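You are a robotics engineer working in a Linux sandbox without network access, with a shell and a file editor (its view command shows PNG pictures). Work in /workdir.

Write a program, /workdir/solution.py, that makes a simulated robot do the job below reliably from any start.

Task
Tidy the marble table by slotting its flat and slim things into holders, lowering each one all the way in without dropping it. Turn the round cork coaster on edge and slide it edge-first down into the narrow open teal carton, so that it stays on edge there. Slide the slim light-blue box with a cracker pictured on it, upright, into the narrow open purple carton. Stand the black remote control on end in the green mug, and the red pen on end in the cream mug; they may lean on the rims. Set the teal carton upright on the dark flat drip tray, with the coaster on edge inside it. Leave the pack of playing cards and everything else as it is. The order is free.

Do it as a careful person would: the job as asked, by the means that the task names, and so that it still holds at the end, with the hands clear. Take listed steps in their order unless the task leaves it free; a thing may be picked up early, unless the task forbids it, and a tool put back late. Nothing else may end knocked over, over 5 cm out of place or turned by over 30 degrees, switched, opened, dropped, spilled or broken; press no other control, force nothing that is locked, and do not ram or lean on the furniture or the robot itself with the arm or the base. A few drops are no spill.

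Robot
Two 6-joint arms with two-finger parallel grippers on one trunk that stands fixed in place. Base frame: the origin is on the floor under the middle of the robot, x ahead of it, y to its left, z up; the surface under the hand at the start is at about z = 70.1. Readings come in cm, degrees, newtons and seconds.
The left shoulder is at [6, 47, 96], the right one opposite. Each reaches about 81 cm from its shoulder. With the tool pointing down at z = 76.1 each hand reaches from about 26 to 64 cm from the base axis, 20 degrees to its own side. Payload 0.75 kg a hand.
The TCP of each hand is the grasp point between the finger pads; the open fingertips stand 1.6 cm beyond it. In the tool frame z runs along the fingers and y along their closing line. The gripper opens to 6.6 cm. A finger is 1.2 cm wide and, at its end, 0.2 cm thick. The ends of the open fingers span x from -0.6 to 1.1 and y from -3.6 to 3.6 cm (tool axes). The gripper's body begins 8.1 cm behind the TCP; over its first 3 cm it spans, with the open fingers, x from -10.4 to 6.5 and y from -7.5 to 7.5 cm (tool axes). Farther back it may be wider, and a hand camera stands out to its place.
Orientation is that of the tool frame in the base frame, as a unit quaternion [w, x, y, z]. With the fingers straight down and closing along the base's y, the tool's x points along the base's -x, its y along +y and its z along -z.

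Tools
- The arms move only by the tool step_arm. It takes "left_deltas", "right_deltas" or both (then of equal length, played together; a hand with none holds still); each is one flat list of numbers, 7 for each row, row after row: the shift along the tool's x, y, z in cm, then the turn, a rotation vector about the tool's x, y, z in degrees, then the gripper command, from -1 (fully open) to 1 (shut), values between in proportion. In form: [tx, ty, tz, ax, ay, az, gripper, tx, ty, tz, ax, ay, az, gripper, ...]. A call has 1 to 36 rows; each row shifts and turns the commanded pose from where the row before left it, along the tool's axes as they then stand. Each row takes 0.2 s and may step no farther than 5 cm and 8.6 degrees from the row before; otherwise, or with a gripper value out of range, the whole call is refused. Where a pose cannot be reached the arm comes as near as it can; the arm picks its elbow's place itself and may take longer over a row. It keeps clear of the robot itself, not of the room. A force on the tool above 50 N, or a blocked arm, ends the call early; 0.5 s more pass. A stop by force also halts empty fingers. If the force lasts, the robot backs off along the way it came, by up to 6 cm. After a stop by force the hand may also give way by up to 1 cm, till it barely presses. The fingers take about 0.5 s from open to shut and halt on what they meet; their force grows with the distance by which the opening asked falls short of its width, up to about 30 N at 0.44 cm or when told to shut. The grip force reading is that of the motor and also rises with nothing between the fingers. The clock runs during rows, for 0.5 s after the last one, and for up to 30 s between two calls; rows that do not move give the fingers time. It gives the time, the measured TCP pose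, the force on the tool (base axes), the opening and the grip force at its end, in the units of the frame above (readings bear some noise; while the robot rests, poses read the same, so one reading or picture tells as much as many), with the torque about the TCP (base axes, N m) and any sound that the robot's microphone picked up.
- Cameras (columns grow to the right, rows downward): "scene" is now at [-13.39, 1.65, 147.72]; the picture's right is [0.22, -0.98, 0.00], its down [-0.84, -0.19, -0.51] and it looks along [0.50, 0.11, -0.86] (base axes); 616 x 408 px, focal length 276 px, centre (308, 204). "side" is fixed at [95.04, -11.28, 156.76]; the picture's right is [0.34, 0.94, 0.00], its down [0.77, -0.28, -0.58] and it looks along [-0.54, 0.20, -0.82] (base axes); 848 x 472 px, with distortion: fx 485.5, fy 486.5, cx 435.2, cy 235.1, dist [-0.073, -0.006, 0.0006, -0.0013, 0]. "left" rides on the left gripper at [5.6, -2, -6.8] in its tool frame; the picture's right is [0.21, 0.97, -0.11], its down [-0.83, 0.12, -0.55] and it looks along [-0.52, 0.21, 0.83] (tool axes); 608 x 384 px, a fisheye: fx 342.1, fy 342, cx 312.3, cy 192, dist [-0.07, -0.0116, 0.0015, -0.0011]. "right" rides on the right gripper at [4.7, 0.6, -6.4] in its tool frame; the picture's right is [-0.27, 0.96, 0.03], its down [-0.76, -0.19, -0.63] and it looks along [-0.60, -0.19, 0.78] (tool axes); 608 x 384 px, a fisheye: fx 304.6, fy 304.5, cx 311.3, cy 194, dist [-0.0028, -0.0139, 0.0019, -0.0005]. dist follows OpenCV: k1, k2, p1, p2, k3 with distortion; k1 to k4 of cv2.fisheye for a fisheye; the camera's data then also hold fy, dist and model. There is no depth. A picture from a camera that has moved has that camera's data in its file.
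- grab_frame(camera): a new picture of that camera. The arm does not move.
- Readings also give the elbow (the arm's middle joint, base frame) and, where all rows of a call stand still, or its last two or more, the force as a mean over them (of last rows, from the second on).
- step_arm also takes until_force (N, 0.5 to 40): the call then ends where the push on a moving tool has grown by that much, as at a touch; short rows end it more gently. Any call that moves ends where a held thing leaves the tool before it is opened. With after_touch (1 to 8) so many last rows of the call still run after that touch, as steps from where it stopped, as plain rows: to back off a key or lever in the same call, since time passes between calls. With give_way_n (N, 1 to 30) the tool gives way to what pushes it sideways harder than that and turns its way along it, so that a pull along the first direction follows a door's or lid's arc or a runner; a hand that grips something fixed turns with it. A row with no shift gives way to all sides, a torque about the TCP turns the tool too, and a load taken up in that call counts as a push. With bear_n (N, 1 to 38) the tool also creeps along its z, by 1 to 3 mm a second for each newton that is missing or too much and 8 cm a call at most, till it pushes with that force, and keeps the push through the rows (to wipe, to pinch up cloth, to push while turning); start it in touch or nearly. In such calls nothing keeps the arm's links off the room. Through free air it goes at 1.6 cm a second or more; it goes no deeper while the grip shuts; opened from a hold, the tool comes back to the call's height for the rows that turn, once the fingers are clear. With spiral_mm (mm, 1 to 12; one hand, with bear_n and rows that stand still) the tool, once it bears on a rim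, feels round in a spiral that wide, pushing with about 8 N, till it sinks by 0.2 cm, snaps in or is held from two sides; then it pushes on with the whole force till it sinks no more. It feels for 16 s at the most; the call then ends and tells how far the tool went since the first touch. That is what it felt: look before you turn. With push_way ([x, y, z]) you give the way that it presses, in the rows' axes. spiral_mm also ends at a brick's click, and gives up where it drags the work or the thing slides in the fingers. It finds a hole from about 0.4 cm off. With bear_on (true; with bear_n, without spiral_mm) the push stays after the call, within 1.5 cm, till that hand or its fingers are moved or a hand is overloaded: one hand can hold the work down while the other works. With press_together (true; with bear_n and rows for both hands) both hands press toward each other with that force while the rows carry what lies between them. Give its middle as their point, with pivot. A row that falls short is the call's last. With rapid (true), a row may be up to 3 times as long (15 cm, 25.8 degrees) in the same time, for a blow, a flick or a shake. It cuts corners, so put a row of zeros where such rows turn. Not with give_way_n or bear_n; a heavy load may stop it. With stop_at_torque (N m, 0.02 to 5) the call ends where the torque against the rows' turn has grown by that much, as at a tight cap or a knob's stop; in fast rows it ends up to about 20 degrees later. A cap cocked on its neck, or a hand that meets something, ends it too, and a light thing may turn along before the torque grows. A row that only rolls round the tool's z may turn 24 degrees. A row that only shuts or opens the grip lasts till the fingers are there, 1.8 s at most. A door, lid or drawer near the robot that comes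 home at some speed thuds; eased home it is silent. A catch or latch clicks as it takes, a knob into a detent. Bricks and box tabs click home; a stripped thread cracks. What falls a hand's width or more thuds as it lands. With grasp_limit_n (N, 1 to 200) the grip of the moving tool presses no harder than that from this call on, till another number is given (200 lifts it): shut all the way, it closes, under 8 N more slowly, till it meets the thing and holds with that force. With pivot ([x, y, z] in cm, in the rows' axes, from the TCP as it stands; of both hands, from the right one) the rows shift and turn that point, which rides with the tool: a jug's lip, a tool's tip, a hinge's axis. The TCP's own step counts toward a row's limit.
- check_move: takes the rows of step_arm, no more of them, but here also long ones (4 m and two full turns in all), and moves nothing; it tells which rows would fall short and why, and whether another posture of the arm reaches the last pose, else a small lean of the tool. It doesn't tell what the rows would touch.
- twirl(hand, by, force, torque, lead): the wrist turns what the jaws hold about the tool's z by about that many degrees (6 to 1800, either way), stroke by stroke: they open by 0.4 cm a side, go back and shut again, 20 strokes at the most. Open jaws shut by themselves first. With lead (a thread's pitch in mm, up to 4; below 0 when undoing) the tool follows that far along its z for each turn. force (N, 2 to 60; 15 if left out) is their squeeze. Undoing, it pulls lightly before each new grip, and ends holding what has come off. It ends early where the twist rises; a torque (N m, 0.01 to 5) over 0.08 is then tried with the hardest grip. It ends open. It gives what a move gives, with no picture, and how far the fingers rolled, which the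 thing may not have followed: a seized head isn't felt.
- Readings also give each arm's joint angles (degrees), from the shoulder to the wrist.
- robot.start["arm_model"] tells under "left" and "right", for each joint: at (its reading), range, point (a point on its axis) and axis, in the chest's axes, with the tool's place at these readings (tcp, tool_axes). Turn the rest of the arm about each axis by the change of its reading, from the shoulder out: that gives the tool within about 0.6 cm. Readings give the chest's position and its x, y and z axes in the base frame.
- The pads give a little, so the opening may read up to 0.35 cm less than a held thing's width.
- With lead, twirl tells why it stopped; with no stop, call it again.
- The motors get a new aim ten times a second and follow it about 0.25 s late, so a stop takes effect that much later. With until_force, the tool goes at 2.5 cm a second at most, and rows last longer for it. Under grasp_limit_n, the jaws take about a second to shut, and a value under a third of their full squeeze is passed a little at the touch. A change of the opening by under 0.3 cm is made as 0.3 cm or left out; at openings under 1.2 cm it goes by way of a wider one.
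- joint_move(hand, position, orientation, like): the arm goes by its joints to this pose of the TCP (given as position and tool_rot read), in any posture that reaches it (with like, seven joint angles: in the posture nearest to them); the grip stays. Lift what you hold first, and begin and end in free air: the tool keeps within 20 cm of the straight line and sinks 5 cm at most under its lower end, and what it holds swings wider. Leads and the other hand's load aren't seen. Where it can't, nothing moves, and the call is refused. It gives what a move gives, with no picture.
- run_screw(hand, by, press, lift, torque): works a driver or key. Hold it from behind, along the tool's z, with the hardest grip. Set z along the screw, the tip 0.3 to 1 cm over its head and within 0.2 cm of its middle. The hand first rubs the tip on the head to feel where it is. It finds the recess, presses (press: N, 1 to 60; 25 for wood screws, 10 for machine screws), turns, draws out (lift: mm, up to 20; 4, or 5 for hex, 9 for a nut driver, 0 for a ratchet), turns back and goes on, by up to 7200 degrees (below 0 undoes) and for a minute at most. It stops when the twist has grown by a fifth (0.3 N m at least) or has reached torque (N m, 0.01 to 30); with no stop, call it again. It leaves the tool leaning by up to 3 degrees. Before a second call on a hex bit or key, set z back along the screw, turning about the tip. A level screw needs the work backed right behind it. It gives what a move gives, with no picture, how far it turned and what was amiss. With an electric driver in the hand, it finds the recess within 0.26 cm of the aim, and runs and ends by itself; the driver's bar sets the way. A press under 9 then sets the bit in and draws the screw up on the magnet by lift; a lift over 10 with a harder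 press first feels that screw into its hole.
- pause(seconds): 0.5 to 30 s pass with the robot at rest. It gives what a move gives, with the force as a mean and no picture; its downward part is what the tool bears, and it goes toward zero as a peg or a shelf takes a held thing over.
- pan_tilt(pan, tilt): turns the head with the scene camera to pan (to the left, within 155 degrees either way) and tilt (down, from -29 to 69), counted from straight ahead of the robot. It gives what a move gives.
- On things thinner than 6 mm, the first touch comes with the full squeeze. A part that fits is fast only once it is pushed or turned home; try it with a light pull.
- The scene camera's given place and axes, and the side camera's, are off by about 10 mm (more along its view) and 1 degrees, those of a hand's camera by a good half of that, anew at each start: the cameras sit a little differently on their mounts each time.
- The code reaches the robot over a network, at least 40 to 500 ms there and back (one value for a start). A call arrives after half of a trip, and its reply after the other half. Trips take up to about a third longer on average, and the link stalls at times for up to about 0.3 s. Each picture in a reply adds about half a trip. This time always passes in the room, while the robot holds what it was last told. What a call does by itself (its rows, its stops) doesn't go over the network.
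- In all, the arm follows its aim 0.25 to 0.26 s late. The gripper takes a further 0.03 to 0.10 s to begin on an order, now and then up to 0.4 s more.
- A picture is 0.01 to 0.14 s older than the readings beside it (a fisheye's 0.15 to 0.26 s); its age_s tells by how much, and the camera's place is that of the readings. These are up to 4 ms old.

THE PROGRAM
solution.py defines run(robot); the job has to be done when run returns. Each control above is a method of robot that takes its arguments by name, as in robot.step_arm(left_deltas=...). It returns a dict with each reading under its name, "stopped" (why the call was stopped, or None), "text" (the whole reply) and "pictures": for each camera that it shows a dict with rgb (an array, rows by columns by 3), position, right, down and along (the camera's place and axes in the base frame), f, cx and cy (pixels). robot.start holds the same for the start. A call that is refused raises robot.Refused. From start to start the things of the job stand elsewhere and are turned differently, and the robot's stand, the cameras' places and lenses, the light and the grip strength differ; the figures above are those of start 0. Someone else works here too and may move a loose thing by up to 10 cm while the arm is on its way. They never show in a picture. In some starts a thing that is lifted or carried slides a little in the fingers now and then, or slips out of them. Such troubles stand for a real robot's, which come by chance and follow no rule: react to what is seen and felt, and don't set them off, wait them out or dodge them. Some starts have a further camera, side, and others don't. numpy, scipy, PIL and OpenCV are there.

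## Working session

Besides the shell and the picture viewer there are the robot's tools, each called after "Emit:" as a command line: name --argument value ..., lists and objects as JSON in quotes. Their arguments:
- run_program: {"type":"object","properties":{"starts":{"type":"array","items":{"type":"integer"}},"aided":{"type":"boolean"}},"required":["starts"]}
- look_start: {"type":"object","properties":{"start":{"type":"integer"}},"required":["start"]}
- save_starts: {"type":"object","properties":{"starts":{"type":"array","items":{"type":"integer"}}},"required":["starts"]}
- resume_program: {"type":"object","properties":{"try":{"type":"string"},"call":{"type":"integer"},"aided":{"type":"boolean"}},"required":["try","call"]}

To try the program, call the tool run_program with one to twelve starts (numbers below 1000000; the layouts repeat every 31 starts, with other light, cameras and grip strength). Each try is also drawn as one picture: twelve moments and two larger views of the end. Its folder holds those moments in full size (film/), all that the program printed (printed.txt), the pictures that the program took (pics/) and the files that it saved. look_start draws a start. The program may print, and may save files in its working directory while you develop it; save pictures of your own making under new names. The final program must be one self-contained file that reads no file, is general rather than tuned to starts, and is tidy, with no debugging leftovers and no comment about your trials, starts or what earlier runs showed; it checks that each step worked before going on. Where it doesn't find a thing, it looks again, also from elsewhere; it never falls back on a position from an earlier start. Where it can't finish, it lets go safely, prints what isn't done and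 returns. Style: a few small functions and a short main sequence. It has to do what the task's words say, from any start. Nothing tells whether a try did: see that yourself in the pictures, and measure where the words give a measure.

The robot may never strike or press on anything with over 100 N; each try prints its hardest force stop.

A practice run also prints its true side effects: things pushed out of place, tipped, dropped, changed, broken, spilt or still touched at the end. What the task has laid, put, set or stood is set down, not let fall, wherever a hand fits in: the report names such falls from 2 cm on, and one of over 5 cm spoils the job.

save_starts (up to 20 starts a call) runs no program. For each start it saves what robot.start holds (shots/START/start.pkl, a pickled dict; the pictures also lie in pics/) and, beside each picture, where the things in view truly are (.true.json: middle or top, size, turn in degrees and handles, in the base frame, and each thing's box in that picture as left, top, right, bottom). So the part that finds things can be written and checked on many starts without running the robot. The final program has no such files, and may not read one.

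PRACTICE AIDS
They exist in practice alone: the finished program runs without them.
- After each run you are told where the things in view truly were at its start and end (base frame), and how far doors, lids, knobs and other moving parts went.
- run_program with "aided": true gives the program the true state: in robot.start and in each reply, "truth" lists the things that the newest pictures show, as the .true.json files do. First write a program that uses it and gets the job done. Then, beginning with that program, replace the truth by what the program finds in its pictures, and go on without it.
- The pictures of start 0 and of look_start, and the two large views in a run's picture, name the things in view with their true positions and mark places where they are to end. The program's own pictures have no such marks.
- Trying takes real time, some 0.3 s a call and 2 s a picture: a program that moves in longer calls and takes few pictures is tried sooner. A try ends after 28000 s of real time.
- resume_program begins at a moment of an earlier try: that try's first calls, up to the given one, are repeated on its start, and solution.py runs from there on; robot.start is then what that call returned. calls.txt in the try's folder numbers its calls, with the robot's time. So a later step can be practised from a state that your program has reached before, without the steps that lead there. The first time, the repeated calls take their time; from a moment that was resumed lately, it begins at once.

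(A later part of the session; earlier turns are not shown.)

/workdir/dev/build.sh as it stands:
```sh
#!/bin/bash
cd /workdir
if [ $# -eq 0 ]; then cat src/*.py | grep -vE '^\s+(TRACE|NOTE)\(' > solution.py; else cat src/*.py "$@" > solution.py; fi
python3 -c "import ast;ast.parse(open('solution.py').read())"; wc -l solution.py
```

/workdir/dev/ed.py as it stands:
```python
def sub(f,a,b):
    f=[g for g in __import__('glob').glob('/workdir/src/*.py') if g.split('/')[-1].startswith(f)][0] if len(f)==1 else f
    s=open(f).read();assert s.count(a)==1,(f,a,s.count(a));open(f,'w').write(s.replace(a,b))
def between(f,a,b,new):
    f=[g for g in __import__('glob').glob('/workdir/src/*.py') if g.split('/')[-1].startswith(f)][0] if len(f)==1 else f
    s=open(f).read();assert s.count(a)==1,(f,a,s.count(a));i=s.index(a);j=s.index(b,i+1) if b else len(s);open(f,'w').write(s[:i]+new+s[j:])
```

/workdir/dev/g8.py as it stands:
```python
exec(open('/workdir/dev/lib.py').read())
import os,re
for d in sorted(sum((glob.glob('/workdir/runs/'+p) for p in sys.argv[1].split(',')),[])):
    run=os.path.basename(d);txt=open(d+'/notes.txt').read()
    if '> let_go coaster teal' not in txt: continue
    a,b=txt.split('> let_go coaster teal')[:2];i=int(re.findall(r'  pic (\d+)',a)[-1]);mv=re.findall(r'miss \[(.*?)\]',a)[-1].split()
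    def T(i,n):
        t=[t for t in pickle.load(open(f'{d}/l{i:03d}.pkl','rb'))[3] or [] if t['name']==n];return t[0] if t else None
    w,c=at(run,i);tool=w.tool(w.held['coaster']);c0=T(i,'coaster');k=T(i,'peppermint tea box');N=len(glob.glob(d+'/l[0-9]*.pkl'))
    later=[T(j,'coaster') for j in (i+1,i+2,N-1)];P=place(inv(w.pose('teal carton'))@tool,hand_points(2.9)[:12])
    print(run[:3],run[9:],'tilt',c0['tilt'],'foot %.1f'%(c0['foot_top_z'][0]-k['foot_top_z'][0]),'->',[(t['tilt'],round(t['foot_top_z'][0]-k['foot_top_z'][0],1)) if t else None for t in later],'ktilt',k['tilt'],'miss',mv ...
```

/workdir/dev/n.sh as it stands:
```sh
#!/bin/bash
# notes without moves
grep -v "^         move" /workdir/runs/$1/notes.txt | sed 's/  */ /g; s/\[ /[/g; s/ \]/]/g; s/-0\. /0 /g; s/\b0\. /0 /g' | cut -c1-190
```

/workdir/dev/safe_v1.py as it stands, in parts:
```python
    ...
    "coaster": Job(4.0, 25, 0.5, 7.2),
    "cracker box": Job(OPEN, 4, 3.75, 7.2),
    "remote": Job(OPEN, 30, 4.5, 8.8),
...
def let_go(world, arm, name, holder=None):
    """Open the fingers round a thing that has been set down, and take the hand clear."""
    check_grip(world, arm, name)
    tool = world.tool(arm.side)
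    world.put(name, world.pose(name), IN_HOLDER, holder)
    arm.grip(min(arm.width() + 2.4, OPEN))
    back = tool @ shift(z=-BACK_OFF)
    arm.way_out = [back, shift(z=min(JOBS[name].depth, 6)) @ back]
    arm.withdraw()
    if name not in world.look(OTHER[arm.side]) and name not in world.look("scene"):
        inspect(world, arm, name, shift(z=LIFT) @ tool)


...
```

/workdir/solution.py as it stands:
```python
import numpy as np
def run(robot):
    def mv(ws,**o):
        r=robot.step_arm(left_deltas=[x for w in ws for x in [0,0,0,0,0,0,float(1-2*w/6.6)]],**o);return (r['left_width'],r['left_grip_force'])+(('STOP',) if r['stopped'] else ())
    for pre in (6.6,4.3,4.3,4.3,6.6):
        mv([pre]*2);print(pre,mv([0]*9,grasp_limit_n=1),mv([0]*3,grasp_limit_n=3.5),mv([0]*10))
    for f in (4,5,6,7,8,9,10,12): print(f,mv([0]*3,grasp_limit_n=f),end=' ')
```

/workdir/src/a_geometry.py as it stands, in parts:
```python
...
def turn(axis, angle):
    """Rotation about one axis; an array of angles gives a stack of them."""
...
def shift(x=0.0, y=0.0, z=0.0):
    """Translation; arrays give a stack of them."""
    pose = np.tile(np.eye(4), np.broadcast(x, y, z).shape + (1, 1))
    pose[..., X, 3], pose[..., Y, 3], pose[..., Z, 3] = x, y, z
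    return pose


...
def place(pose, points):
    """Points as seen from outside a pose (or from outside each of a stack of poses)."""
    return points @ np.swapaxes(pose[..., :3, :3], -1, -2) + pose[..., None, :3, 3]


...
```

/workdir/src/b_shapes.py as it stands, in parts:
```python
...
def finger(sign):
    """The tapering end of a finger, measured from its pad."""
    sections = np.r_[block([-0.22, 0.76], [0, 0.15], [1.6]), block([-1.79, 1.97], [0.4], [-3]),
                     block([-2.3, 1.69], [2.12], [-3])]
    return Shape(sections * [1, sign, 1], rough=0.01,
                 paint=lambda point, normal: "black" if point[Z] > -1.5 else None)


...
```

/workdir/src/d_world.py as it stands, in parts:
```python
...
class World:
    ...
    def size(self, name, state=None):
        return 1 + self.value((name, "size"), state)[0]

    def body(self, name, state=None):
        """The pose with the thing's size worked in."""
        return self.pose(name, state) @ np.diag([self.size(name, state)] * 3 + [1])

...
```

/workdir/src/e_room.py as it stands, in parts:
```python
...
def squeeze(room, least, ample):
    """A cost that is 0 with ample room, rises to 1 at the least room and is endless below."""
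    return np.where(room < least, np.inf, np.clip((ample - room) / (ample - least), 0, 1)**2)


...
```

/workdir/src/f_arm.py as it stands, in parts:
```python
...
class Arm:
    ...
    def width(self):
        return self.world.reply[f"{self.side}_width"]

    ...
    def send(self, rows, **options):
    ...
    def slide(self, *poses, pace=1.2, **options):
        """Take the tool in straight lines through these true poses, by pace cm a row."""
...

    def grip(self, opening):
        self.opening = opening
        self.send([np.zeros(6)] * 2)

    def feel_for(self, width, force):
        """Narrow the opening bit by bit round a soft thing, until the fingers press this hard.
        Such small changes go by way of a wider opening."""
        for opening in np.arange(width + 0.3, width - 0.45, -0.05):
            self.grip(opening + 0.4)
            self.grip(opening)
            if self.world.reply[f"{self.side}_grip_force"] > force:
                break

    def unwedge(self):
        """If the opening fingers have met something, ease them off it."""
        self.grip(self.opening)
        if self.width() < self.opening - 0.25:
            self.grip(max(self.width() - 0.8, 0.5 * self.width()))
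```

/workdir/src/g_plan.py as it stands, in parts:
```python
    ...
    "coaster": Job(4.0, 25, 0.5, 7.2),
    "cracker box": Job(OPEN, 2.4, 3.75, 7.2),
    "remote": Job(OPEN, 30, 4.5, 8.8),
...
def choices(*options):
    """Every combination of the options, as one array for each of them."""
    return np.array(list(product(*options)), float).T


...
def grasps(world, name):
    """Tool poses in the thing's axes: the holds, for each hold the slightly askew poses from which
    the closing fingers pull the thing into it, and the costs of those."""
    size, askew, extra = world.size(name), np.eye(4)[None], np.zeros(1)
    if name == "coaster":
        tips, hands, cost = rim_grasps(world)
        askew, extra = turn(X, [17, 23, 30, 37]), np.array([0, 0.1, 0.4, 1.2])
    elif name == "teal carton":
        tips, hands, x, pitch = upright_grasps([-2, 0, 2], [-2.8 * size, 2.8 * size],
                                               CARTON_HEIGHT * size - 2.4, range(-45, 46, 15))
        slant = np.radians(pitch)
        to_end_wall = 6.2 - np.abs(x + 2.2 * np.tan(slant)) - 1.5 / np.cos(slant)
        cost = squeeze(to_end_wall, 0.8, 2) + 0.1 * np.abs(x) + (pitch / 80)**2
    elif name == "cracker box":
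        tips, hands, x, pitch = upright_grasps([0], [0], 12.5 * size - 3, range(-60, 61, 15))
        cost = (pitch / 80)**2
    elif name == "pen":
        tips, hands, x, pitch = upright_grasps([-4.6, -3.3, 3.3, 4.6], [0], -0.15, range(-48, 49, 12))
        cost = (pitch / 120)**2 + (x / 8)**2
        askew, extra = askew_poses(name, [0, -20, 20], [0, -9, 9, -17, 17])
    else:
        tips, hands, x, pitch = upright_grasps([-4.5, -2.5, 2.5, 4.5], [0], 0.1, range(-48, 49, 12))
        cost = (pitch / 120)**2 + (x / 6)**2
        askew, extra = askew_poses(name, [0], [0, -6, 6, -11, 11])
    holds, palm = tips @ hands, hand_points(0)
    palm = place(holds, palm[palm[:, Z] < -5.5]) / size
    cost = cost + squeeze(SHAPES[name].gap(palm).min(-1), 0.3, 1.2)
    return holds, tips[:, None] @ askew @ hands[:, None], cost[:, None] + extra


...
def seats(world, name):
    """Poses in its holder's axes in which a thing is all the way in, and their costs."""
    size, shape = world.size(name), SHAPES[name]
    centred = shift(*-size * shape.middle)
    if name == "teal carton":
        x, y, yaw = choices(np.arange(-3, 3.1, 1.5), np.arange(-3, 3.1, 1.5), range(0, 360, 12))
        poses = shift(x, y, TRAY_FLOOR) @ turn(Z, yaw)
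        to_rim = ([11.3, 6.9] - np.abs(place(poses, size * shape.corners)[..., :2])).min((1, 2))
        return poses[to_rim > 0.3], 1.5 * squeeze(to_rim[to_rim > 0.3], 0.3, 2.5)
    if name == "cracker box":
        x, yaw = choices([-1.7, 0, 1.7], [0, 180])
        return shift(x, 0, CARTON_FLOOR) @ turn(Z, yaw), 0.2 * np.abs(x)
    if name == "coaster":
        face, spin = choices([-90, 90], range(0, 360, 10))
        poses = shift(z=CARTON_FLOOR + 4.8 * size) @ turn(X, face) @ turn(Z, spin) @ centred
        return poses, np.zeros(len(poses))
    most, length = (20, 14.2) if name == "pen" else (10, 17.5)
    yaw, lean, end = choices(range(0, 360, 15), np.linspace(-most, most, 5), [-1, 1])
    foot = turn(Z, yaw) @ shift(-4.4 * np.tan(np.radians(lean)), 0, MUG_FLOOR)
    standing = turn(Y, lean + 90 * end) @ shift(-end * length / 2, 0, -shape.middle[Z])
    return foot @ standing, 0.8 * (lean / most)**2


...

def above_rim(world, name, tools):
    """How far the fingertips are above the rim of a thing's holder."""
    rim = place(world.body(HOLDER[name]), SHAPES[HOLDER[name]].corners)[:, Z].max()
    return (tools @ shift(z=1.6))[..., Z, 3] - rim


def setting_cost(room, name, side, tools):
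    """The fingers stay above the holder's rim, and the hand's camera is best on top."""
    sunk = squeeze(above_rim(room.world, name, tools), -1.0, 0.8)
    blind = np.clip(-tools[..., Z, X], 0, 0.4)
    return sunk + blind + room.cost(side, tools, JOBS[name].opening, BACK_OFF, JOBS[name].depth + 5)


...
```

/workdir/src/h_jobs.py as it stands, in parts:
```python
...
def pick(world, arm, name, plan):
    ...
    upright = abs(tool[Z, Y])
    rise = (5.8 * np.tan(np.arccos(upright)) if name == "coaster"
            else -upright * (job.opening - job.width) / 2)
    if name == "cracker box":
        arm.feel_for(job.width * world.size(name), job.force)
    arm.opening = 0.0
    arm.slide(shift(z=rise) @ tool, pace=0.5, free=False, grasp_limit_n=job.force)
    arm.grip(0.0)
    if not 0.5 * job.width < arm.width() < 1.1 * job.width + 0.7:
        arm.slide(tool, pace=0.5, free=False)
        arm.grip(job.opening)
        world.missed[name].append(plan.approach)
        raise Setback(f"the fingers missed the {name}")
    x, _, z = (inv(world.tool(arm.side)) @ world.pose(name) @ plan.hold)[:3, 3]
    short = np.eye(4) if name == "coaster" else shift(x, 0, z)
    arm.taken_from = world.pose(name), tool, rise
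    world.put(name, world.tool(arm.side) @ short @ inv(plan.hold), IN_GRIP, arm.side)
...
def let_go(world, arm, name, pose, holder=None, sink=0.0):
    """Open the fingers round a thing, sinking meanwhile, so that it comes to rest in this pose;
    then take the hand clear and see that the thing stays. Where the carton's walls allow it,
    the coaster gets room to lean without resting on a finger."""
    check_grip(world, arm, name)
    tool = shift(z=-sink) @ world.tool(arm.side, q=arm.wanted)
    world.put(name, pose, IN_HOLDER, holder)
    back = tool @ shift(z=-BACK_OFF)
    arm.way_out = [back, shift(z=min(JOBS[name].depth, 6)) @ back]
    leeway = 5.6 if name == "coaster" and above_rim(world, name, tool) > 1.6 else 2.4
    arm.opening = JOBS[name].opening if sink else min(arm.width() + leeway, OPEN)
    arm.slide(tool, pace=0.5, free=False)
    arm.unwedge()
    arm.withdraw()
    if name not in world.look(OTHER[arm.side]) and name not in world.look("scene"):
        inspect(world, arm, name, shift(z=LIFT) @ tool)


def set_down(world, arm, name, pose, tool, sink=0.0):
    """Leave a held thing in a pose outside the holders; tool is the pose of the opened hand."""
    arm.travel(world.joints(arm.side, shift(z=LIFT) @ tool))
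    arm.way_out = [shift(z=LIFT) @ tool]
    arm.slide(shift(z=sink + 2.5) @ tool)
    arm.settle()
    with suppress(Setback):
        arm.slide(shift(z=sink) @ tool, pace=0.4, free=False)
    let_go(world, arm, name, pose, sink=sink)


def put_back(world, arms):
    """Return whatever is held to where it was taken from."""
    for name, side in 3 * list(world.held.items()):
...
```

```bash
cd /workdir && export OMP_NUM_THREADS=1; python3 - <<'EOF'
exec(open('dev/ed.py').read())
sub('g','Job(OPEN, 2.4,','Job(OPEN, 4,')
between('f','    def grip(self','    def unwedge','''    def grip(self, opening):
        self.opening = opening
        self.send([np.zeros(6)] * 2)

    def touch_softly(self, width):
        """Close the fingers on a fragile thing slowly and from near by, so as not to strike it."""
        self.grip(width + 0.65)
        self.opening = 0.0
        self.send([np.zeros(6)] * 8, grasp_limit_n=1)

''')
between('h','''    if name == "cracker box":
        arm.feel_for''','    if not 0.5','''    with suppress(Setback):
        if name == "cracker box":
            arm.touch_softly(job.width * world.size(name))
        arm.opening = 0.0
        arm.slide(shift(z=rise) @ tool, pace=0.5, free=False, grasp_limit_n=job.force)
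    arm.grip(0.0)
''')
EOF
python3 dev/g8.py '031*' | cut -c1-130; python3 dev/g7.py '031*' 0.45 | head -20;  dev/n.sh 031_start119 | grep -B8 -A3 "teal carton or the load"; dev/n.sh 031_start120 | grep -B6 -A3 "teal carton or the load"
```

```text
031 113 tilt 88 foot 1.9 -> [(71, -0.4), (71, -0.4), (71, -0.4)] ktilt 0 miss 0.42 toolz -0.65 low 9.8 th 0.6 yaw 41.0
031 114 tilt 86 foot 0.5 -> [(68, -0.6), (68, -0.6), (68, -0.6)] ktilt 0 miss 0.18 toolz -0.86 low 9.6 th 0.6 yaw -11.0
031 115 tilt 89 foot 1.2 -> [(88, -1.3), (88, -1.3), (88, -1.3)] ktilt 0 miss 0.23 toolz -0.61 low 9.5 th 0.6 yaw 6.0
031 116 tilt 89 foot 1.9 -> [(90, -0.1), (90, -0.1), (90, -0.1)] ktilt 0 miss 0.5 toolz -0.68 low 9.8 th 0.6 yaw 37.0
031 117 tilt 91 foot -0.3 -> [(90, -0.6), (90, -0.6), (90, -0.6)] ktilt 0 miss 0.34 toolz -0.50 low 8.9 th 0.6 yaw -2.0
031 118 tilt 88 foot 1.1 -> [(90, -1.0), (90, -1.0), (90, -1.0)] ktilt 0 miss 0.13 toolz -0.81 low 9.6 th 0.6 yaw -15.0
031 119 tilt 92 foot 0.2 -> [(109, -1.3), (109, -1.3), (109, -1.3)] ktilt 0 miss 0.06 toolz -0.83 low 8.7 th 0.6 yaw -6.0
031 120 tilt 89 foot 2.1 -> [(104, -0.5), (104, -0.5), (104, -0.5)] ktilt 0 miss 0.34 toolz -0.66 low 10.2 th 0.6 yaw 32.0
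031 121 tilt 90 foot 1.0 -> [(90, -1.0), (90, -1.0), (90, -1.0)] ktilt 0 miss 0.05 toolz -0.64 low 9.2 th 0.6 yaw 2.0
031 122 tilt 88 foot 1.6 -> [(90, -0.8), (90, -0.8), (90, -0.8)] ktilt 0 miss 0.15 toolz -0.82 low 9.3 th 0.6 yaw 27.0
031 54 tilt 91 foot 0.8 -> [(90, -0.1), (90, -0.1), (90, -0.1)] ktilt 0 miss -0.13 toolz -0.71 low 9.7 th 0.6 yaw -4.0
031 86 tilt 91 foot -0.3 -> [(55, -0.3), (55, -0.3), (55, -0.3)] ktilt 0 miss -0.01 toolz -0.61 low 8.7 th 0.6 yaw -3.0
031_start114 31 - 32 purple carton [-0.3 -0.4  0.  -1.   0. ] | pick coaster -> pick coaster
031_start119 15 - 16 teal carton [ 4.6 -3.4  0.   0.   0. ] | pick teal carton -> pick teal carton
031_start120 15 - 16 teal carton [-2.3 -7.3  0.   1.   0. ] | pick teal carton -> pick teal carton
confirm teal carton True [0 0 0 0 0 0.] [-1.9 0.1 3.4 -0.5 0.1 0.2]
 pic 16 r 100 pen LOST {'teal carton'}
 try teal carton [46.4 -30.6 73.8] sup 0.72 share 0.29 match 0.23
 try teal carton [61.6 -31.2 73.8] sup 0.00 share 0.00 match 0.00
 try teal carton [58.9 -29.7 73.8] sup 0.00 share 0.00 match 0.00
 try teal carton [45. -29.1 73.8] sup 0.66 share 0.30 match 0.22
 pic 17 s 100 coas crac purp crea remo pen tray LOST {'teal carton'}
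confirm teal carton False [0 0 0 0 0 0.] [0 0.1 -0.1 -0.1 -0.2 -0.1]
! SETBACK pick the teal carton or the load has shifted
 try teal carton [46.3 -30.4 73.8] sup 0.80 share 0.98 match 0.60
 try teal carton [67.7 -31.5 73.8] sup 0.17 share 0.49 match 0.01
 try teal carton [71.8 -25.7 73.8] sup 0.25 share 0.94 match 0.01
 pic 14 l 88 coas purp teal pen tray 
 pic 15 l 91 coas crac purp teal pen tray 
confirm teal carton True [0 0 0 0 0 0.1] [-1. 0.1 3.8 -0.3 -0.1 0.2]
 pic 16 l 94 coas purp pen tray 
 pic 17 s 94 coas gree crac purp teal crea remo pen tray NEW teal carton [-2.5 -7.3 0.]
confirm teal carton True [7.4 0.7 1.9 -0.1 0.1 0.2] [7.4 0.8 2. -0.2 0.1 0.7]
! SETBACK pick the teal carton or the load has shifted
PLAN teal carton left 1.8 Plan False
> pick teal carton
 pic 18 l 105 gree teal remo pen tray 
```

```bash
cd /workdir && export OMP_NUM_THREADS=1; python3 - <<'EOF'
exec(open('dev/ed.py').read())
between('g','def above_rim','    blind','''def setting_cost(room, name, side, tools):
    """The fingers stay above the holder's rim, and the hand's camera is best on top."""
    rim = place(room.world.body(HOLDER[name]), SHAPES[HOLDER[name]].corners)[:, Z].max()
    sunk = squeeze((tools @ shift(z=1.6))[..., Z, 3] - rim, -1.0, 0.8)
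''')
sub('g','''        face, spin = choices([-90, 90], range(0, 360, 10))
        poses = shift(z=CARTON_FLOOR + 4.8 * size) @ turn(X, face) @ turn(Z, spin) @ centred
''','''        wall, face, spin = choices([-1, 1], [-90, 90], range(0, 360, 10))
        propped = shift(0, wall, CARTON_FLOOR) @ turn(X, -8.5 * wall) @ shift(z=4.8 * size)
        poses = propped @ turn(X, face) @ turn(Z, spin) @ centred
''')
sub('g','''    """Poses in its holder's axes in which a thing is all the way in, and their costs."""''','''    """Poses in its holder's axes in which a thing is all the way in, and their costs.
    The coaster is propped against a wall, so that it cannot topple."""''')
sub('h','''    leeway = 5.6 if name == "coaster" and above_rim(world, name, tool) > 1.6 else 2.4
''','')
sub('h','arm.width() + leeway','arm.width() + 2.4')
sub('h','''    then take the hand clear and see that the thing stays. Where the carton's walls allow it,
    the coaster gets room to lean without resting on a finger."""''','''    then take the hand clear and see that the thing stays."""''')
EOF
dev/build.sh dev/hooks.py
```

```text
1878 solution.py
```

Emit:
run_program --starts '[86,117,119,122,123,124,125,126,127,128,129,130]' --aided true

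```text
start 86: the program ran to its end; ended at 634 s after 273 calls; force stops 0; side effects: none; picture: runs/035_start86/film.png
truly, at the start (base frame, cm): remote control middle [24.8, -5.6, 72.3], turned 174.0 degrees; mug top [33.1, -33.6, 72.1], turned -116.0 degrees; pen middle [39.4, 3.5, 71.9], turned 2.0 degrees; mug top [53.8, -9.2, 72.1], turned -14.0 degrees; coaster middle [43.6, 27.7, 79.3], turned -97.0 degrees; tea carton top [33.4, 15.1, 71.7], turned -92.0 degrees; cracker box middle [32.2, 49.3, 77.8], turned 16.0 degrees; tea carton top [43.6, 27.7, 71.7], turned -7.0 degrees; peppermint tea box middle [33.4, 15.1, 75.2], turned -92.0 degrees; drip tray middle [65.7, 12.2, 72.2], turned 82.0 degrees; pack of cards middle [38.2, -4.8, 81.9], turned -97.0 degrees; mug middle [41.4, -5.2, 76.2], turned -7.0 degrees; mug middle [55.5, -9.6, 76.2], turned -14.0 degrees; berry tea box middle [43.6, 27.7, 75.2], turned -7.0 degrees; embossed glass middle [59.6, 46.9, 76.5], turned -65.0 degrees; embossed glass middle [54.7, 58.5, 76.5], turned -40.0 degrees
truly, at the end (base frame, cm): remote control middle [33.1, -33.3, 80.9], turned 84.0 degrees; mug top [33.1, -33.6, 72.1], turned -116.0 degrees; pen middle [54.2, -8.6, 78.0], turned -119.0 degrees; coaster middle [64.2, 13.2, 76.8], turned -177.0 degrees; tea carton top [65.9, 13.6, 72.0], turned -73.0 degrees; cracker box middle [43.4, 27.8, 78.1], turned 83.0 degrees; tea carton top [43.6, 27.6, 71.7], turned -7.0 degrees; peppermint tea box middle [65.9, 13.6, 75.5], turned -73.0 degrees; drip tray middle [65.7, 12.2, 72.2], turned 82.0 degrees

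start 117: the program ran to its end; ended at 658 s after 289 calls; force stops 0; side effects: none; picture: runs/035_start117/film.png
truly, at the start (base frame, cm): remote control middle [24.8, -5.6, 72.3], turned 174.0 degrees; mug top [33.1, -33.6, 72.1], turned -116.0 degrees; pen middle [39.4, 3.5, 71.9], turned 2.0 degrees; mug top [53.8, -9.2, 72.1], turned -14.0 degrees; coaster middle [43.6, 27.7, 79.3], turned -97.0 degrees; tea carton top [33.4, 15.1, 71.7], turned -92.0 degrees; cracker box middle [32.2, 49.3, 77.8], turned 16.0 degrees; tea carton top [43.6, 27.7, 71.7], turned -7.0 degrees; peppermint tea box middle [33.4, 15.1, 75.2], turned -92.0 degrees; drip tray middle [65.7, 12.2, 72.2], turned 82.0 degrees; pack of cards middle [38.2, -4.8, 81.9], turned -97.0 degrees; mug middle [41.4, -5.2, 76.2], turned -7.0 degrees; berry tea box middle [43.6, 27.7, 75.2], turned -7.0 degrees; mug middle [55.5, -9.6, 76.2], turned -14.0 degrees; mug middle [32.3, -35.2, 76.2], turned -116.0 degrees; embossed glass middle [59.6, 46.9, 76.5], turned -65.0 degrees
truly, at the end (base frame, cm): remote control middle [33.0, -33.6, 80.9], turned 154.0 degrees; mug top [33.1, -33.6, 72.1], turned -116.0 degrees; pen middle [54.5, -9.5, 78.0], turned 132.0 degrees; coaster middle [63.4, 11.8, 76.8], turned 151.0 degrees; tea carton top [65.3, 12.3, 72.0], turned -74.0 degrees; cracker box middle [43.4, 27.3, 78.1], turned -98.0 degrees; peppermint tea box middle [65.3, 12.3, 75.5], turned -74.0 degrees; drip tray middle [65.7, 12.2, 72.2], turned 82.0 degrees
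Setback: the remote or the load has shifted.

start 119: the program ran to its end; ended at 643 s after 293 calls; force stops 0; side effects: none; picture: runs/035_start119/film.png
truly, at the start (base frame, cm): remote control middle [28.2, -46.7, 71.4], turned -179.0 degrees; mug top [32.8, -68.0, 71.2], turned -27.0 degrees; pen middle [30.1, -28.7, 71.0], turned 42.0 degrees; mug top [56.9, -51.9, 71.2], turned 98.0 degrees; coaster middle [41.5, -11.1, 78.2], turned -92.0 degrees; tea carton top [42.1, -26.9, 70.8], turned -73.0 degrees; cracker box middle [31.2, 8.9, 76.7], turned -126.0 degrees; tea carton top [41.5, -11.1, 70.8], turned -2.0 degrees; peppermint tea box middle [42.1, -26.9, 74.2], turned -73.0 degrees; drip tray middle [67.9, -23.1, 71.3], turned -178.0 degrees; pack of cards middle [38.6, -44.0, 80.9], turned -92.0 degrees; berry tea box middle [41.5, -11.1, 74.2], turned -2.0 degrees; mug middle [41.9, -44.1, 75.3], turned -2.0 degrees; embossed glass middle [55.5, 9.8, 75.6], turned 2.0 degrees; mug middle [34.4, -68.8, 75.3], turned -27.0 degrees; mug middle [56.6, -50.2, 75.3], turned 98.0 degrees
truly, at the end (base frame, cm): remote control middle [33.2, -69.0, 80.0], turned 92.0 degrees; mug top [32.8, -68.0, 71.2], turned -27.0 degrees; pen middle [56.8, -50.9, 77.1], turned 123.0 degrees; mug top [56.9, -51.9, 71.2], turned 98.0 degrees; coaster middle [64.7, -23.4, 75.7], turned 125.0 degrees; tea carton top [64.9, -25.1, 71.1], turned 2.0 degrees; cracker box middle [41.9, -10.2, 77.0], turned -92.0 degrees; tea carton top [41.5, -10.9, 70.8], turned -2.0 degrees; peppermint tea box middle [64.9, -25.1, 74.5], turned 2.0 degrees; drip tray middle [67.9, -23.1, 71.3], turned -178.0 degrees; mug middle [34.4, -68.8, 75.3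], turned -27.0 degrees; pack of cards middle [38.6, -44.0, 80.9], turned -92.0 degrees

start 122: the program ran to its end; ended at 549 s after 259 calls; force stops 0; side effects: none; picture: runs/035_start122/film.png
truly, at the start (base frame, cm): remote control middle [33.4, -23.8, 72.3], turned -63.0 degrees; mug top [35.1, -37.6, 72.1], turned -10.0 degrees; pen middle [27.6, 2.5, 71.9], turned 67.0 degrees; mug top [55.1, -13.2, 72.1], turned 134.0 degrees; coaster middle [37.6, 23.2, 79.0], turned -90.0 degrees; tea carton top [39.8, 7.2, 71.7], turned 41.0 degrees; cracker box middle [25.9, 42.5, 77.5], turned 48.0 degrees; tea carton top [37.6, 23.2, 71.7], turned 0.0 degrees; peppermint tea box middle [39.8, 7.2, 75.1], turned 41.0 degrees; drip tray middle [59.9, 10.4, 72.2], turned -88.0 degrees; pack of cards middle [35.9, -9.7, 81.9], turned -90.0 degrees; berry tea box middle [37.6, 23.2, 75.1], turned 0.0 degrees; mug middle [39.2, -9.8, 76.2], turned 0.0 degrees; embossed glass middle [50.0, 38.8, 76.8], turned 14.0 degrees; mug middle [53.9, -11.9, 76.2], turned 134.0 degrees; embossed glass middle [60.3, 31.5, 76.8], turned -13.0 degrees
truly, at the end (base frame, cm): remote control middle [35.8, -36.2, 80.2], turned 151.0 degrees; mug top [35.1, -37.5, 72.1], turned -10.0 degrees; pen middle [54.6, -12.4, 78.0], turned 127.0 degrees; mug top [55.1, -13.2, 72.1], turned 134.0 degrees; coaster middle [56.5, 11.9, 76.6], turned 109.0 degrees; tea carton top [58.3, 12.0, 72.0], turned 91.0 degrees; cracker box middle [38.0, 23.3, 77.8], turned -90.0 degrees; peppermint tea box middle [58.3, 12.0, 75.4], turned 91.0 degrees; drip tray middle [59.9, 10.4, 72.2], turned -88.0 degrees; embossed glass middle [49.9, 53.4, 76.8], turned -80.0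 degrees

start 123: the program ran to its end; ended at 571 s after 274 calls; force stops 0; side effects: none; picture: runs/035_start123/film.png
truly, at the start (base frame, cm): remote control middle [35.7, -41.7, 70.9], turned 131.0 degrees; mug top [28.4, -55.2, 70.8], turned -86.0 degrees; pen middle [28.7, -14.4, 70.6], turned -79.0 degrees; mug top [53.9, -38.3, 70.8], turned -2.0 degrees; coaster middle [43.6, 4.3, 78.2], turned -95.0 degrees; tea carton top [40.5, -10.3, 70.4], turned -115.0 degrees; cracker box middle [48.3, 31.6, 76.6], turned 151.0 degrees; tea carton top [43.6, 4.3, 70.4], turned -5.0 degrees; peppermint tea box middle [40.5, -10.3, 74.0], turned -115.0 degrees; drip tray middle [66.3, -13.6, 70.8], turned -1.0 degrees; pack of cards middle [39.0, -28.4, 80.5], turned -95.0 degrees; mug middle [42.3, -28.8, 74.8], turned -5.0 degrees; berry tea box middle [43.6, 4.3, 74.0], turned -5.0 degrees; mug middle [55.7, -38.4, 74.8], turned -2.0 degrees; mug middle [28.6, -57.0, 74.8], turned -86.0 degrees; embossed glass middle [57.0, 21.4, 75.2], turned -73.0 degrees
truly, at the end (base frame, cm): remote control middle [27.7, -56.6, 78.8], turned -28.0 degrees; mug top [28.4, -55.3, 70.8], turned -85.0 degrees; pen middle [53.8, -39.5, 76.6], turned 44.0 degrees; mug top [53.9, -38.3, 70.8], turned -2.0 degrees; coaster middle [63.5, -16.9, 75.5], turned -131.0 degrees; tea carton top [63.3, -15.1, 70.7], turned 180.0 degrees; cracker box middle [43.7, 3.7, 76.9], turned -96.0 degrees; peppermint tea box middle [63.3, -15.1, 74.3], turned 180.0 degrees; drip tray middle [66.4, -13.5, 70.8], turned -1.0 degrees; mug middle [28.6, -57.0, 74.8], turned -85.0 degrees
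truly, parts that move: tea box flap turns from 0 (shut) to 160 (open) degrees: 80 at the start, 80 to 80 on the way, 80 at the end

start 124: the program ran to its end; ended at 602 s after 302 calls; force stops 0; side effects: none; picture: runs/035_start124/film.png
truly, at the start (base frame, cm): remote control middle [34.2, -9.4, 71.0], turned -1.0 degrees; pen middle [29.0, 21.5, 70.6], turned -50.0 degrees; mug top [61.1, -9.9, 70.8], turned 2.0 degrees; coaster middle [43.4, 30.2, 77.7], turned -86.0 degrees; tea carton top [39.2, 8.2, 70.4], turned 166.0 degrees; cracker box middle [30.3, 51.9, 76.2], turned 158.0 degrees; tea carton top [43.4, 30.2, 70.4], turned 4.0 degrees; peppermint tea box middle [39.2, 8.2, 73.8], turned 166.0 degrees; drip tray middle [67.9, 18.5, 70.9], turned -75.0 degrees; pack of cards middle [44.0, -2.9, 80.5], turned -86.0 degrees; berry tea box middle [43.4, 30.2, 73.8], turned 4.0 degrees; embossed glass middle [52.9, 47.5, 75.5], turned -51.0 degrees; mug middle [47.3, -2.6, 74.9], turned 4.0 degrees; embossed glass middle [65.2, 38.8, 75.5], turned 25.0 degrees; mug middle [44.9, -26.2, 74.9], turned -83.0 degrees; embossed glass middle [51.3, 60.7, 75.5], turned -121.0 degrees
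truly, at the end (base frame, cm): remote control middle [44.9, -24.3, 79.6], turned 38.0 degrees; mug top [44.7, -24.4, 70.8], turned -83.0 degrees; pen middle [61.6, -10.7, 76.8], turned -26.0 degrees; mug top [61.1, -9.9, 70.8], turned 2.0 degrees; coaster middle [63.2, 20.2, 75.3], turned -120.0 degrees; tea carton top [64.9, 21.3, 70.7], turned 105.0 degrees; cracker box middle [43.4, 29.8, 76.5], turned 94.0 degrees; peppermint tea box middle [64.9, 21.3, 74.1], turned 105.0 degrees; drip tray middle [67.9, 18.5, 70.9], turned -75.0 degrees; embossed glass middle [51.3, 60.7, 75.5], turned -121.0 degrees
truly, parts that move: tea box flap turns from 0 (shut) to 160 (open) degrees: 69.3 at the start, 69.3 to 69.3 on the way, 69.3 at the end

start 125: the program ran to its end; ended at 556 s after 267 calls; force stops 0; side effects: none; picture: runs/035_start125/film.png
truly, at the start (base frame, cm): remote control middle [31.5, -4.7, 71.1], turned -150.0 degrees; mug top [38.1, -30.0, 70.9], turned 38.0 degrees; pen middle [25.6, 11.8, 70.7], turned 126.0 degrees; mug top [58.7, -8.1, 70.9], turned 118.0 degrees; coaster middle [38.7, 31.7, 78.3], turned -83.0 degrees; tea carton top [39.0, 16.5, 70.5], turned -138.0 degrees; cracker box middle [33.8, 55.0, 76.7], turned -134.0 degrees; tea carton top [38.7, 31.7, 70.5], turned 7.0 degrees; peppermint tea box middle [39.0, 16.5, 74.1], turned -138.0 degrees; drip tray middle [63.6, 21.8, 70.9], turned -179.0 degrees; pack of cards middle [41.0, -1.3, 80.7], turned -83.0 degrees; mug middle [44.2, -0.9, 75.0], turned 7.0 degrees; embossed glass middle [50.6, 45.9, 75.1], turned -48.0 degrees; berry tea box middle [38.7, 31.7, 74.1], turned 7.0 degrees; mug middle [57.9, -6.5, 75.0], turned 118.0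 degrees; mug middle [39.5, -28.9, 75.0], turned 38.0 degrees
truly, at the end (base frame, cm): remote control middle [38.6, -30.1, 79.7], turned 161.0 degrees; mug top [38.1, -30.0, 70.9], turned 38.0 degrees; pen middle [59.2, -7.4, 76.7], turned -132.0 degrees; mug top [58.7, -8.1, 70.9], turned 118.0 degrees; coaster middle [61.9, 19.6, 75.6], turned -126.0 degrees; tea carton top [62.2, 21.4, 70.8], turned -180.0 degrees; cracker box middle [38.7, 31.8, 77.0], turned -84.0 degrees; peppermint tea box middle [62.2, 21.4, 74.4], turned -180.0 degrees; drip tray middle [63.6, 21.8, 70.9], turned -179.0 degrees; embossed glass middle [48.6, 72.2, 75.1], turned -60.0 degrees
Setback: the pen does not show where it should.
Setback: the pen has been moved.

start 126: the program ran to its end; ended at 605 s after 260 calls; force stops 0; side effects: none; picture: runs/035_start126/film.png
truly, at the start (base frame, cm): remote control middle [26.4, -8.4, 70.9], turned -14.0 degrees; mug top [38.6, -31.8, 70.7], turned -79.0 degrees; pen middle [24.1, 10.4, 70.5], turned -156.0 degrees; mug top [56.1, -9.8, 70.7], turned 172.0 degrees; coaster middle [35.9, 28.1, 77.8], turned -86.0 degrees; tea carton top [40.0, 6.0, 70.3], turned 16.0 degrees; cracker box middle [34.5, 51.8, 76.2], turned -137.0 degrees; tea carton top [35.9, 28.1, 70.3], turned 4.0 degrees; peppermint tea box middle [40.0, 6.0, 73.7], turned 16.0 degrees; drip tray middle [68.6, 23.1, 70.8], turned 27.0 degrees; pack of cards middle [36.9, -4.9, 80.4], turned -86.0 degrees; embossed glass middle [57.5, 35.5, 75.2], turned 27.0 degrees; berry tea box middle [35.9, 28.1, 73.7], turned 4.0 degrees; mug middle [40.2, -4.7, 74.7], turned 4.0 degrees; embossed glass middle [47.2, 47.8, 75.2], turned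 12.0 degrees; embossed glass middle [43.7, 58.7, 75.2], turned -49.0 degrees
truly, at the end (base frame, cm): remote control middle [38.9, -31.8, 79.4], turned 43.0 degrees; mug top [38.6, -31.8, 70.7], turned -79.0 degrees; pen middle [55.0, -9.5, 76.5], turned -59.0 degrees; mug top [56.1, -9.8, 70.7], turned 172.0 degrees; coaster middle [66.7, 24.4, 75.3], turned 141.0 degrees; tea carton top [67.7, 22.8, 70.6], turned 15.0 degrees; cracker box middle [36.2, 27.8, 76.5], turned -86.0 degrees; tea carton top [35.8, 27.8, 70.3], turned 3.0 degrees; peppermint tea box middle [67.7, 22.8, 74.0], turned 15.0 degrees; drip tray middle [68.6, 23.1, 70.8], turned 27.0 degrees; embossed glass middle [43.7, 58.7, 75.2], turned -49.0 degrees
truly, parts that move: tea box flap turns from 0 (shut) to 160 (open) degrees: 74.9 at the start, 74.9 to 74.9 on the way, 74.9 at the end; bottle flip cap turns from 0 (shut) to 150 (open) degrees: 128 at the start, 128 to 128 on the way, 128 at the end; left table drawer slides from 0 (shut) to 440 (open) mm: 0 at the start, 0 to 0 on the way, 0 at the end

start 127: the program ran to its end; ended at 605 s after 252 calls; force stops 0; side effects: none; picture: runs/035_start127/film.png
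truly, at the start (base frame, cm): remote control middle [26.8, -12.9, 70.8], turned 178.0 degrees; pen middle [35.9, 8.3, 70.5], turned -106.0 degrees; coaster middle [44.1, 22.9, 77.6], turned -93.0 degrees; tea carton top [48.4, 4.5, 70.2], turned 79.0 degrees; cracker box middle [32.4, 32.3, 76.1], turned -88.0 degrees; tea carton top [44.1, 22.9, 70.2], turned -3.0 degrees; peppermint tea box middle [48.4, 4.5, 73.6], turned 79.0 degrees; drip tray middle [64.0, 10.2, 70.7], turned 84.0 degrees; pack of cards middle [41.0, -10.0, 80.5], turned -93.0 degrees; berry tea box middle [44.1, 22.9, 73.6], turned -3.0 degrees; mug middle [44.3, -10.2, 74.7], turned -3.0 degrees; mug middle [51.3, -19.9, 74.7], turned -13.0 degrees; embossed glass middle [67.5, 30.2, 75.4], turned -21.0 degrees; embossed glass middle [63.1, 45.4, 75.4], turned -75.0 degrees; mug middle [37.1, -36.2, 74.7], turned -173.0 degrees; embossed glass middle [52.5, 57.7, 75.4], turned -64.0 degrees
truly, at the end (base frame, cm): remote control middle [38.7, -35.8, 79.4], turned -154.0 degrees; pen middle [50.3, -20.1, 76.4], turned -38.0 degrees; coaster middle [62.4, 7.4, 75.2], turned -109.0 degrees; tea carton top [63.8, 8.7, 70.5], turned 120.0 degrees; cracker box middle [43.8, 23.0, 76.4], turned -92.0 degrees; tea carton top [44.1, 22.9, 70.2], turned -3.0 degrees; peppermint tea box middle [63.8, 8.7, 73.9], turned 120.0 degrees; drip tray middle [64.0, 10.2, 70.7], turned 84.0 degrees

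start 128: the program ran to its end; ended at 586 s after 272 calls; force stops 0; side effects: none; picture: runs/035_start128/film.png
truly, at the start (base frame, cm): remote control middle [27.8, 15.4, 72.2], turned 26.0 degrees; mug top [43.4, -7.7, 72.1], turned -79.0 degrees; pen middle [26.5, 42.7, 71.9], turned -112.0 degrees; mug top [55.7, 10.3, 72.1], turned 87.0 degrees; coaster middle [38.6, 51.7, 79.3], turned -89.0 degrees; tea carton top [38.3, 36.2, 71.7], turned -102.0 degrees; cracker box middle [42.9, 62.2, 77.7], turned -74.0 degrees; tea carton top [38.6, 51.7, 71.7], turned 1.0 degrees; peppermint tea box middle [38.3, 36.2, 75.2], turned -102.0 degrees; drip tray middle [66.9, 40.1, 72.1], turned -87.0 degrees; mug middle [43.7, -9.5, 76.1], turned -79.0 degrees; pack of cards middle [37.9, 18.7, 81.8], turned -89.0 degrees; mug middle [41.2, 18.7, 76.1], turned 1.0 degrees; berry tea box middle [38.6, 51.7, 75.2], turned 1.0 degrees; mug middle [55.7, 12.1, 76.1], turned 87.0 degrees; crisp box middle [56.7, -11.4, 73.6], turned -83.0 degrees
truly, at the end (base frame, cm): remote control middle [43.3, -7.7, 80.8], turned 61.0 degrees; pen middle [55.7, 10.0, 79.2], turned -15.0 degrees; mug top [55.7, 10.3, 72.1], turned 87.0 degrees; coaster middle [63.3, 38.3, 76.7], turned 149.0 degrees; tea carton top [65.0, 38.6, 72.0], turned 92.0 degrees; cracker box middle [38.5, 51.9, 78.0], turned -90.0 degrees; tea carton top [38.6, 51.9, 71.7], turned -1.0 degrees; peppermint tea box middle [65.0, 38.6, 75.5], turned 92.0 degrees; drip tray middle [66.9, 40.1, 72.1], turned -87.0 degrees; berry tea box middle [38.6, 51.9, 75.2], turned -1.0 degrees; embossed glass middle [51.9, 70.2, 76.6], turned 3.0 degrees; embossed glass middle [49.2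, 87.9, 76.6], turned -125.0 degrees
truly, parts that move: tea box flap turns from 0 (shut) to 160 (open) degrees: 80 at the start, 80 to 80 on the way, 80 at the end
Setback: the fingers missed the pen.

start 129: the program ran to its end; ended at 572 s after 254 calls; force stops 0; side effects: none; picture: runs/035_start129/film.png
truly, at the start (base frame, cm): remote control middle [30.4, 8.6, 72.2], turned 31.0 degrees; mug top [45.1, -6.6, 72.0], turned -82.0 degrees; pen middle [27.0, 41.7, 71.8], turned -96.0 degrees; coaster middle [40.1, 50.4, 79.2], turned -84.0 degrees; tea carton top [42.6, 35.3, 71.6], turned -52.0 degrees; cracker box middle [40.0, 73.6, 77.7], turned 82.0 degrees; peppermint tea box middle [42.6, 35.3, 75.1], turned -52.0 degrees; drip tray middle [64.5, 41.8, 72.1], turned 81.0 degrees; pack of cards middle [41.8, 17.4, 81.7], turned -84.0 degrees; mug middle [45.4, -8.4, 76.1], turned -82.0 degrees; berry tea box middle [40.1, 50.4, 75.1], turned 6.0 degrees; mug middle [45.1, 17.8, 76.1], turned 6.0 degrees; crisp box middle [58.9, -7.5, 73.5], turned -113.0 degrees; mug middle [58.8, 15.2, 76.1], turned 109.0 degrees; embossed glass middle [56.7, 71.3, 76.2], turned -12.0 degrees; embossed glass middle [64.3, 63.9, 76.2], turned 24.0 degrees
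truly, at the end (base frame, cm): remote control middle [44.9, -7.1, 80.8], turned 64.0 degrees; mug top [45.1, -6.6, 72.0], turned -82.0 degrees; pen middle [58.4, 15.7, 78.8], turned 108.0 degrees; mug top [59.4, 13.5, 72.0], turned 109.0 degrees; coaster middle [63.0, 39.8, 76.7], turned -138.0 degrees; tea carton top [64.8, 40.3, 71.9], turned -86.0 degrees; cracker box middle [40.3, 50.8, 78.0], turned -84.0 degrees; peppermint tea box middle [64.8, 40.3, 75.4], turned -86.0 degrees; drip tray middle [64.5, 41.8, 72.1], turned 81.0 degrees; berry tea box middle [40.1, 50.4, 75.1], turned 6.0 degrees; embossed glass middle [46.1, 88.7, 76.2], turned -27.0 degrees
truly, parts that move: left table drawer slides from 0 (shut) to 440 (open) mm: 0 at the start, 0 to 0 on the way, 0 at the end

start 130: the program ran to its end; ended at 540 s after 257 calls; force stops 0; side effects: none; picture: runs/035_start130/film.png
truly, at the start (base frame, cm): remote control middle [24.0, 6.5, 72.2], turned 16.0 degrees; mug top [29.6, -13.1, 72.1], turned -157.0 degrees; pen middle [24.2, 25.9, 71.9], turned -59.0 degrees; mug top [51.8, 1.2, 72.1], turned 108.0 degrees; coaster middle [40.8, 43.8, 78.9], turned -97.0 degrees; tea carton top [39.0, 26.0, 71.6], turned 63.0 degrees; cracker box middle [49.2, 68.1, 77.4], turned 171.0 degrees; peppermint tea box middle [39.0, 26.0, 75.0], turned 63.0 degrees; drip tray middle [70.6, 28.0, 72.1], turned 170.0 degrees; pack of cards middle [35.3, 11.2, 81.8], turned -97.0 degrees; mug middle [38.6, 10.8, 76.1], turned -7.0 degrees; mug middle [28.0, -13.8, 76.1], turned -157.0 degrees; berry tea box middle [40.8, 43.8, 75.0], turned -7.0 degrees; mug middle [51.3, 2.9, 76.1], turned 108.0 degrees; embossed glass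 middle [57.6, 58.0, 76.4], turned -15.0 degrees; crisp box middle [48.3, -19.1, 73.5], turned -72.0 degrees
truly, at the end (base frame, cm): remote control middle [29.8, -13.1, 80.8], turned -147.0 degrees; mug top [29.6, -13.1, 72.1], turned -157.0 degrees; pen middle [51.0, 3.2, 78.7], turned 103.0 degrees; coaster middle [69.3, 26.5, 76.5], turned -126.0 degrees; tea carton top [69.1, 28.3, 71.9], turned -178.0 degrees; cracker box middle [40.8, 44.0, 77.7], turned -97.0 degrees; peppermint tea box middle [69.1, 28.3, 75.3], turned -178.0 degrees; drip tray middle [70.6, 28.0, 72.1], turned 170.0 degrees
truly, parts that move: tea box flap turns from 0 (shut) to 160 (open) degrees: 80 at the start, 80 to 80 on the way, 80 at the end
```

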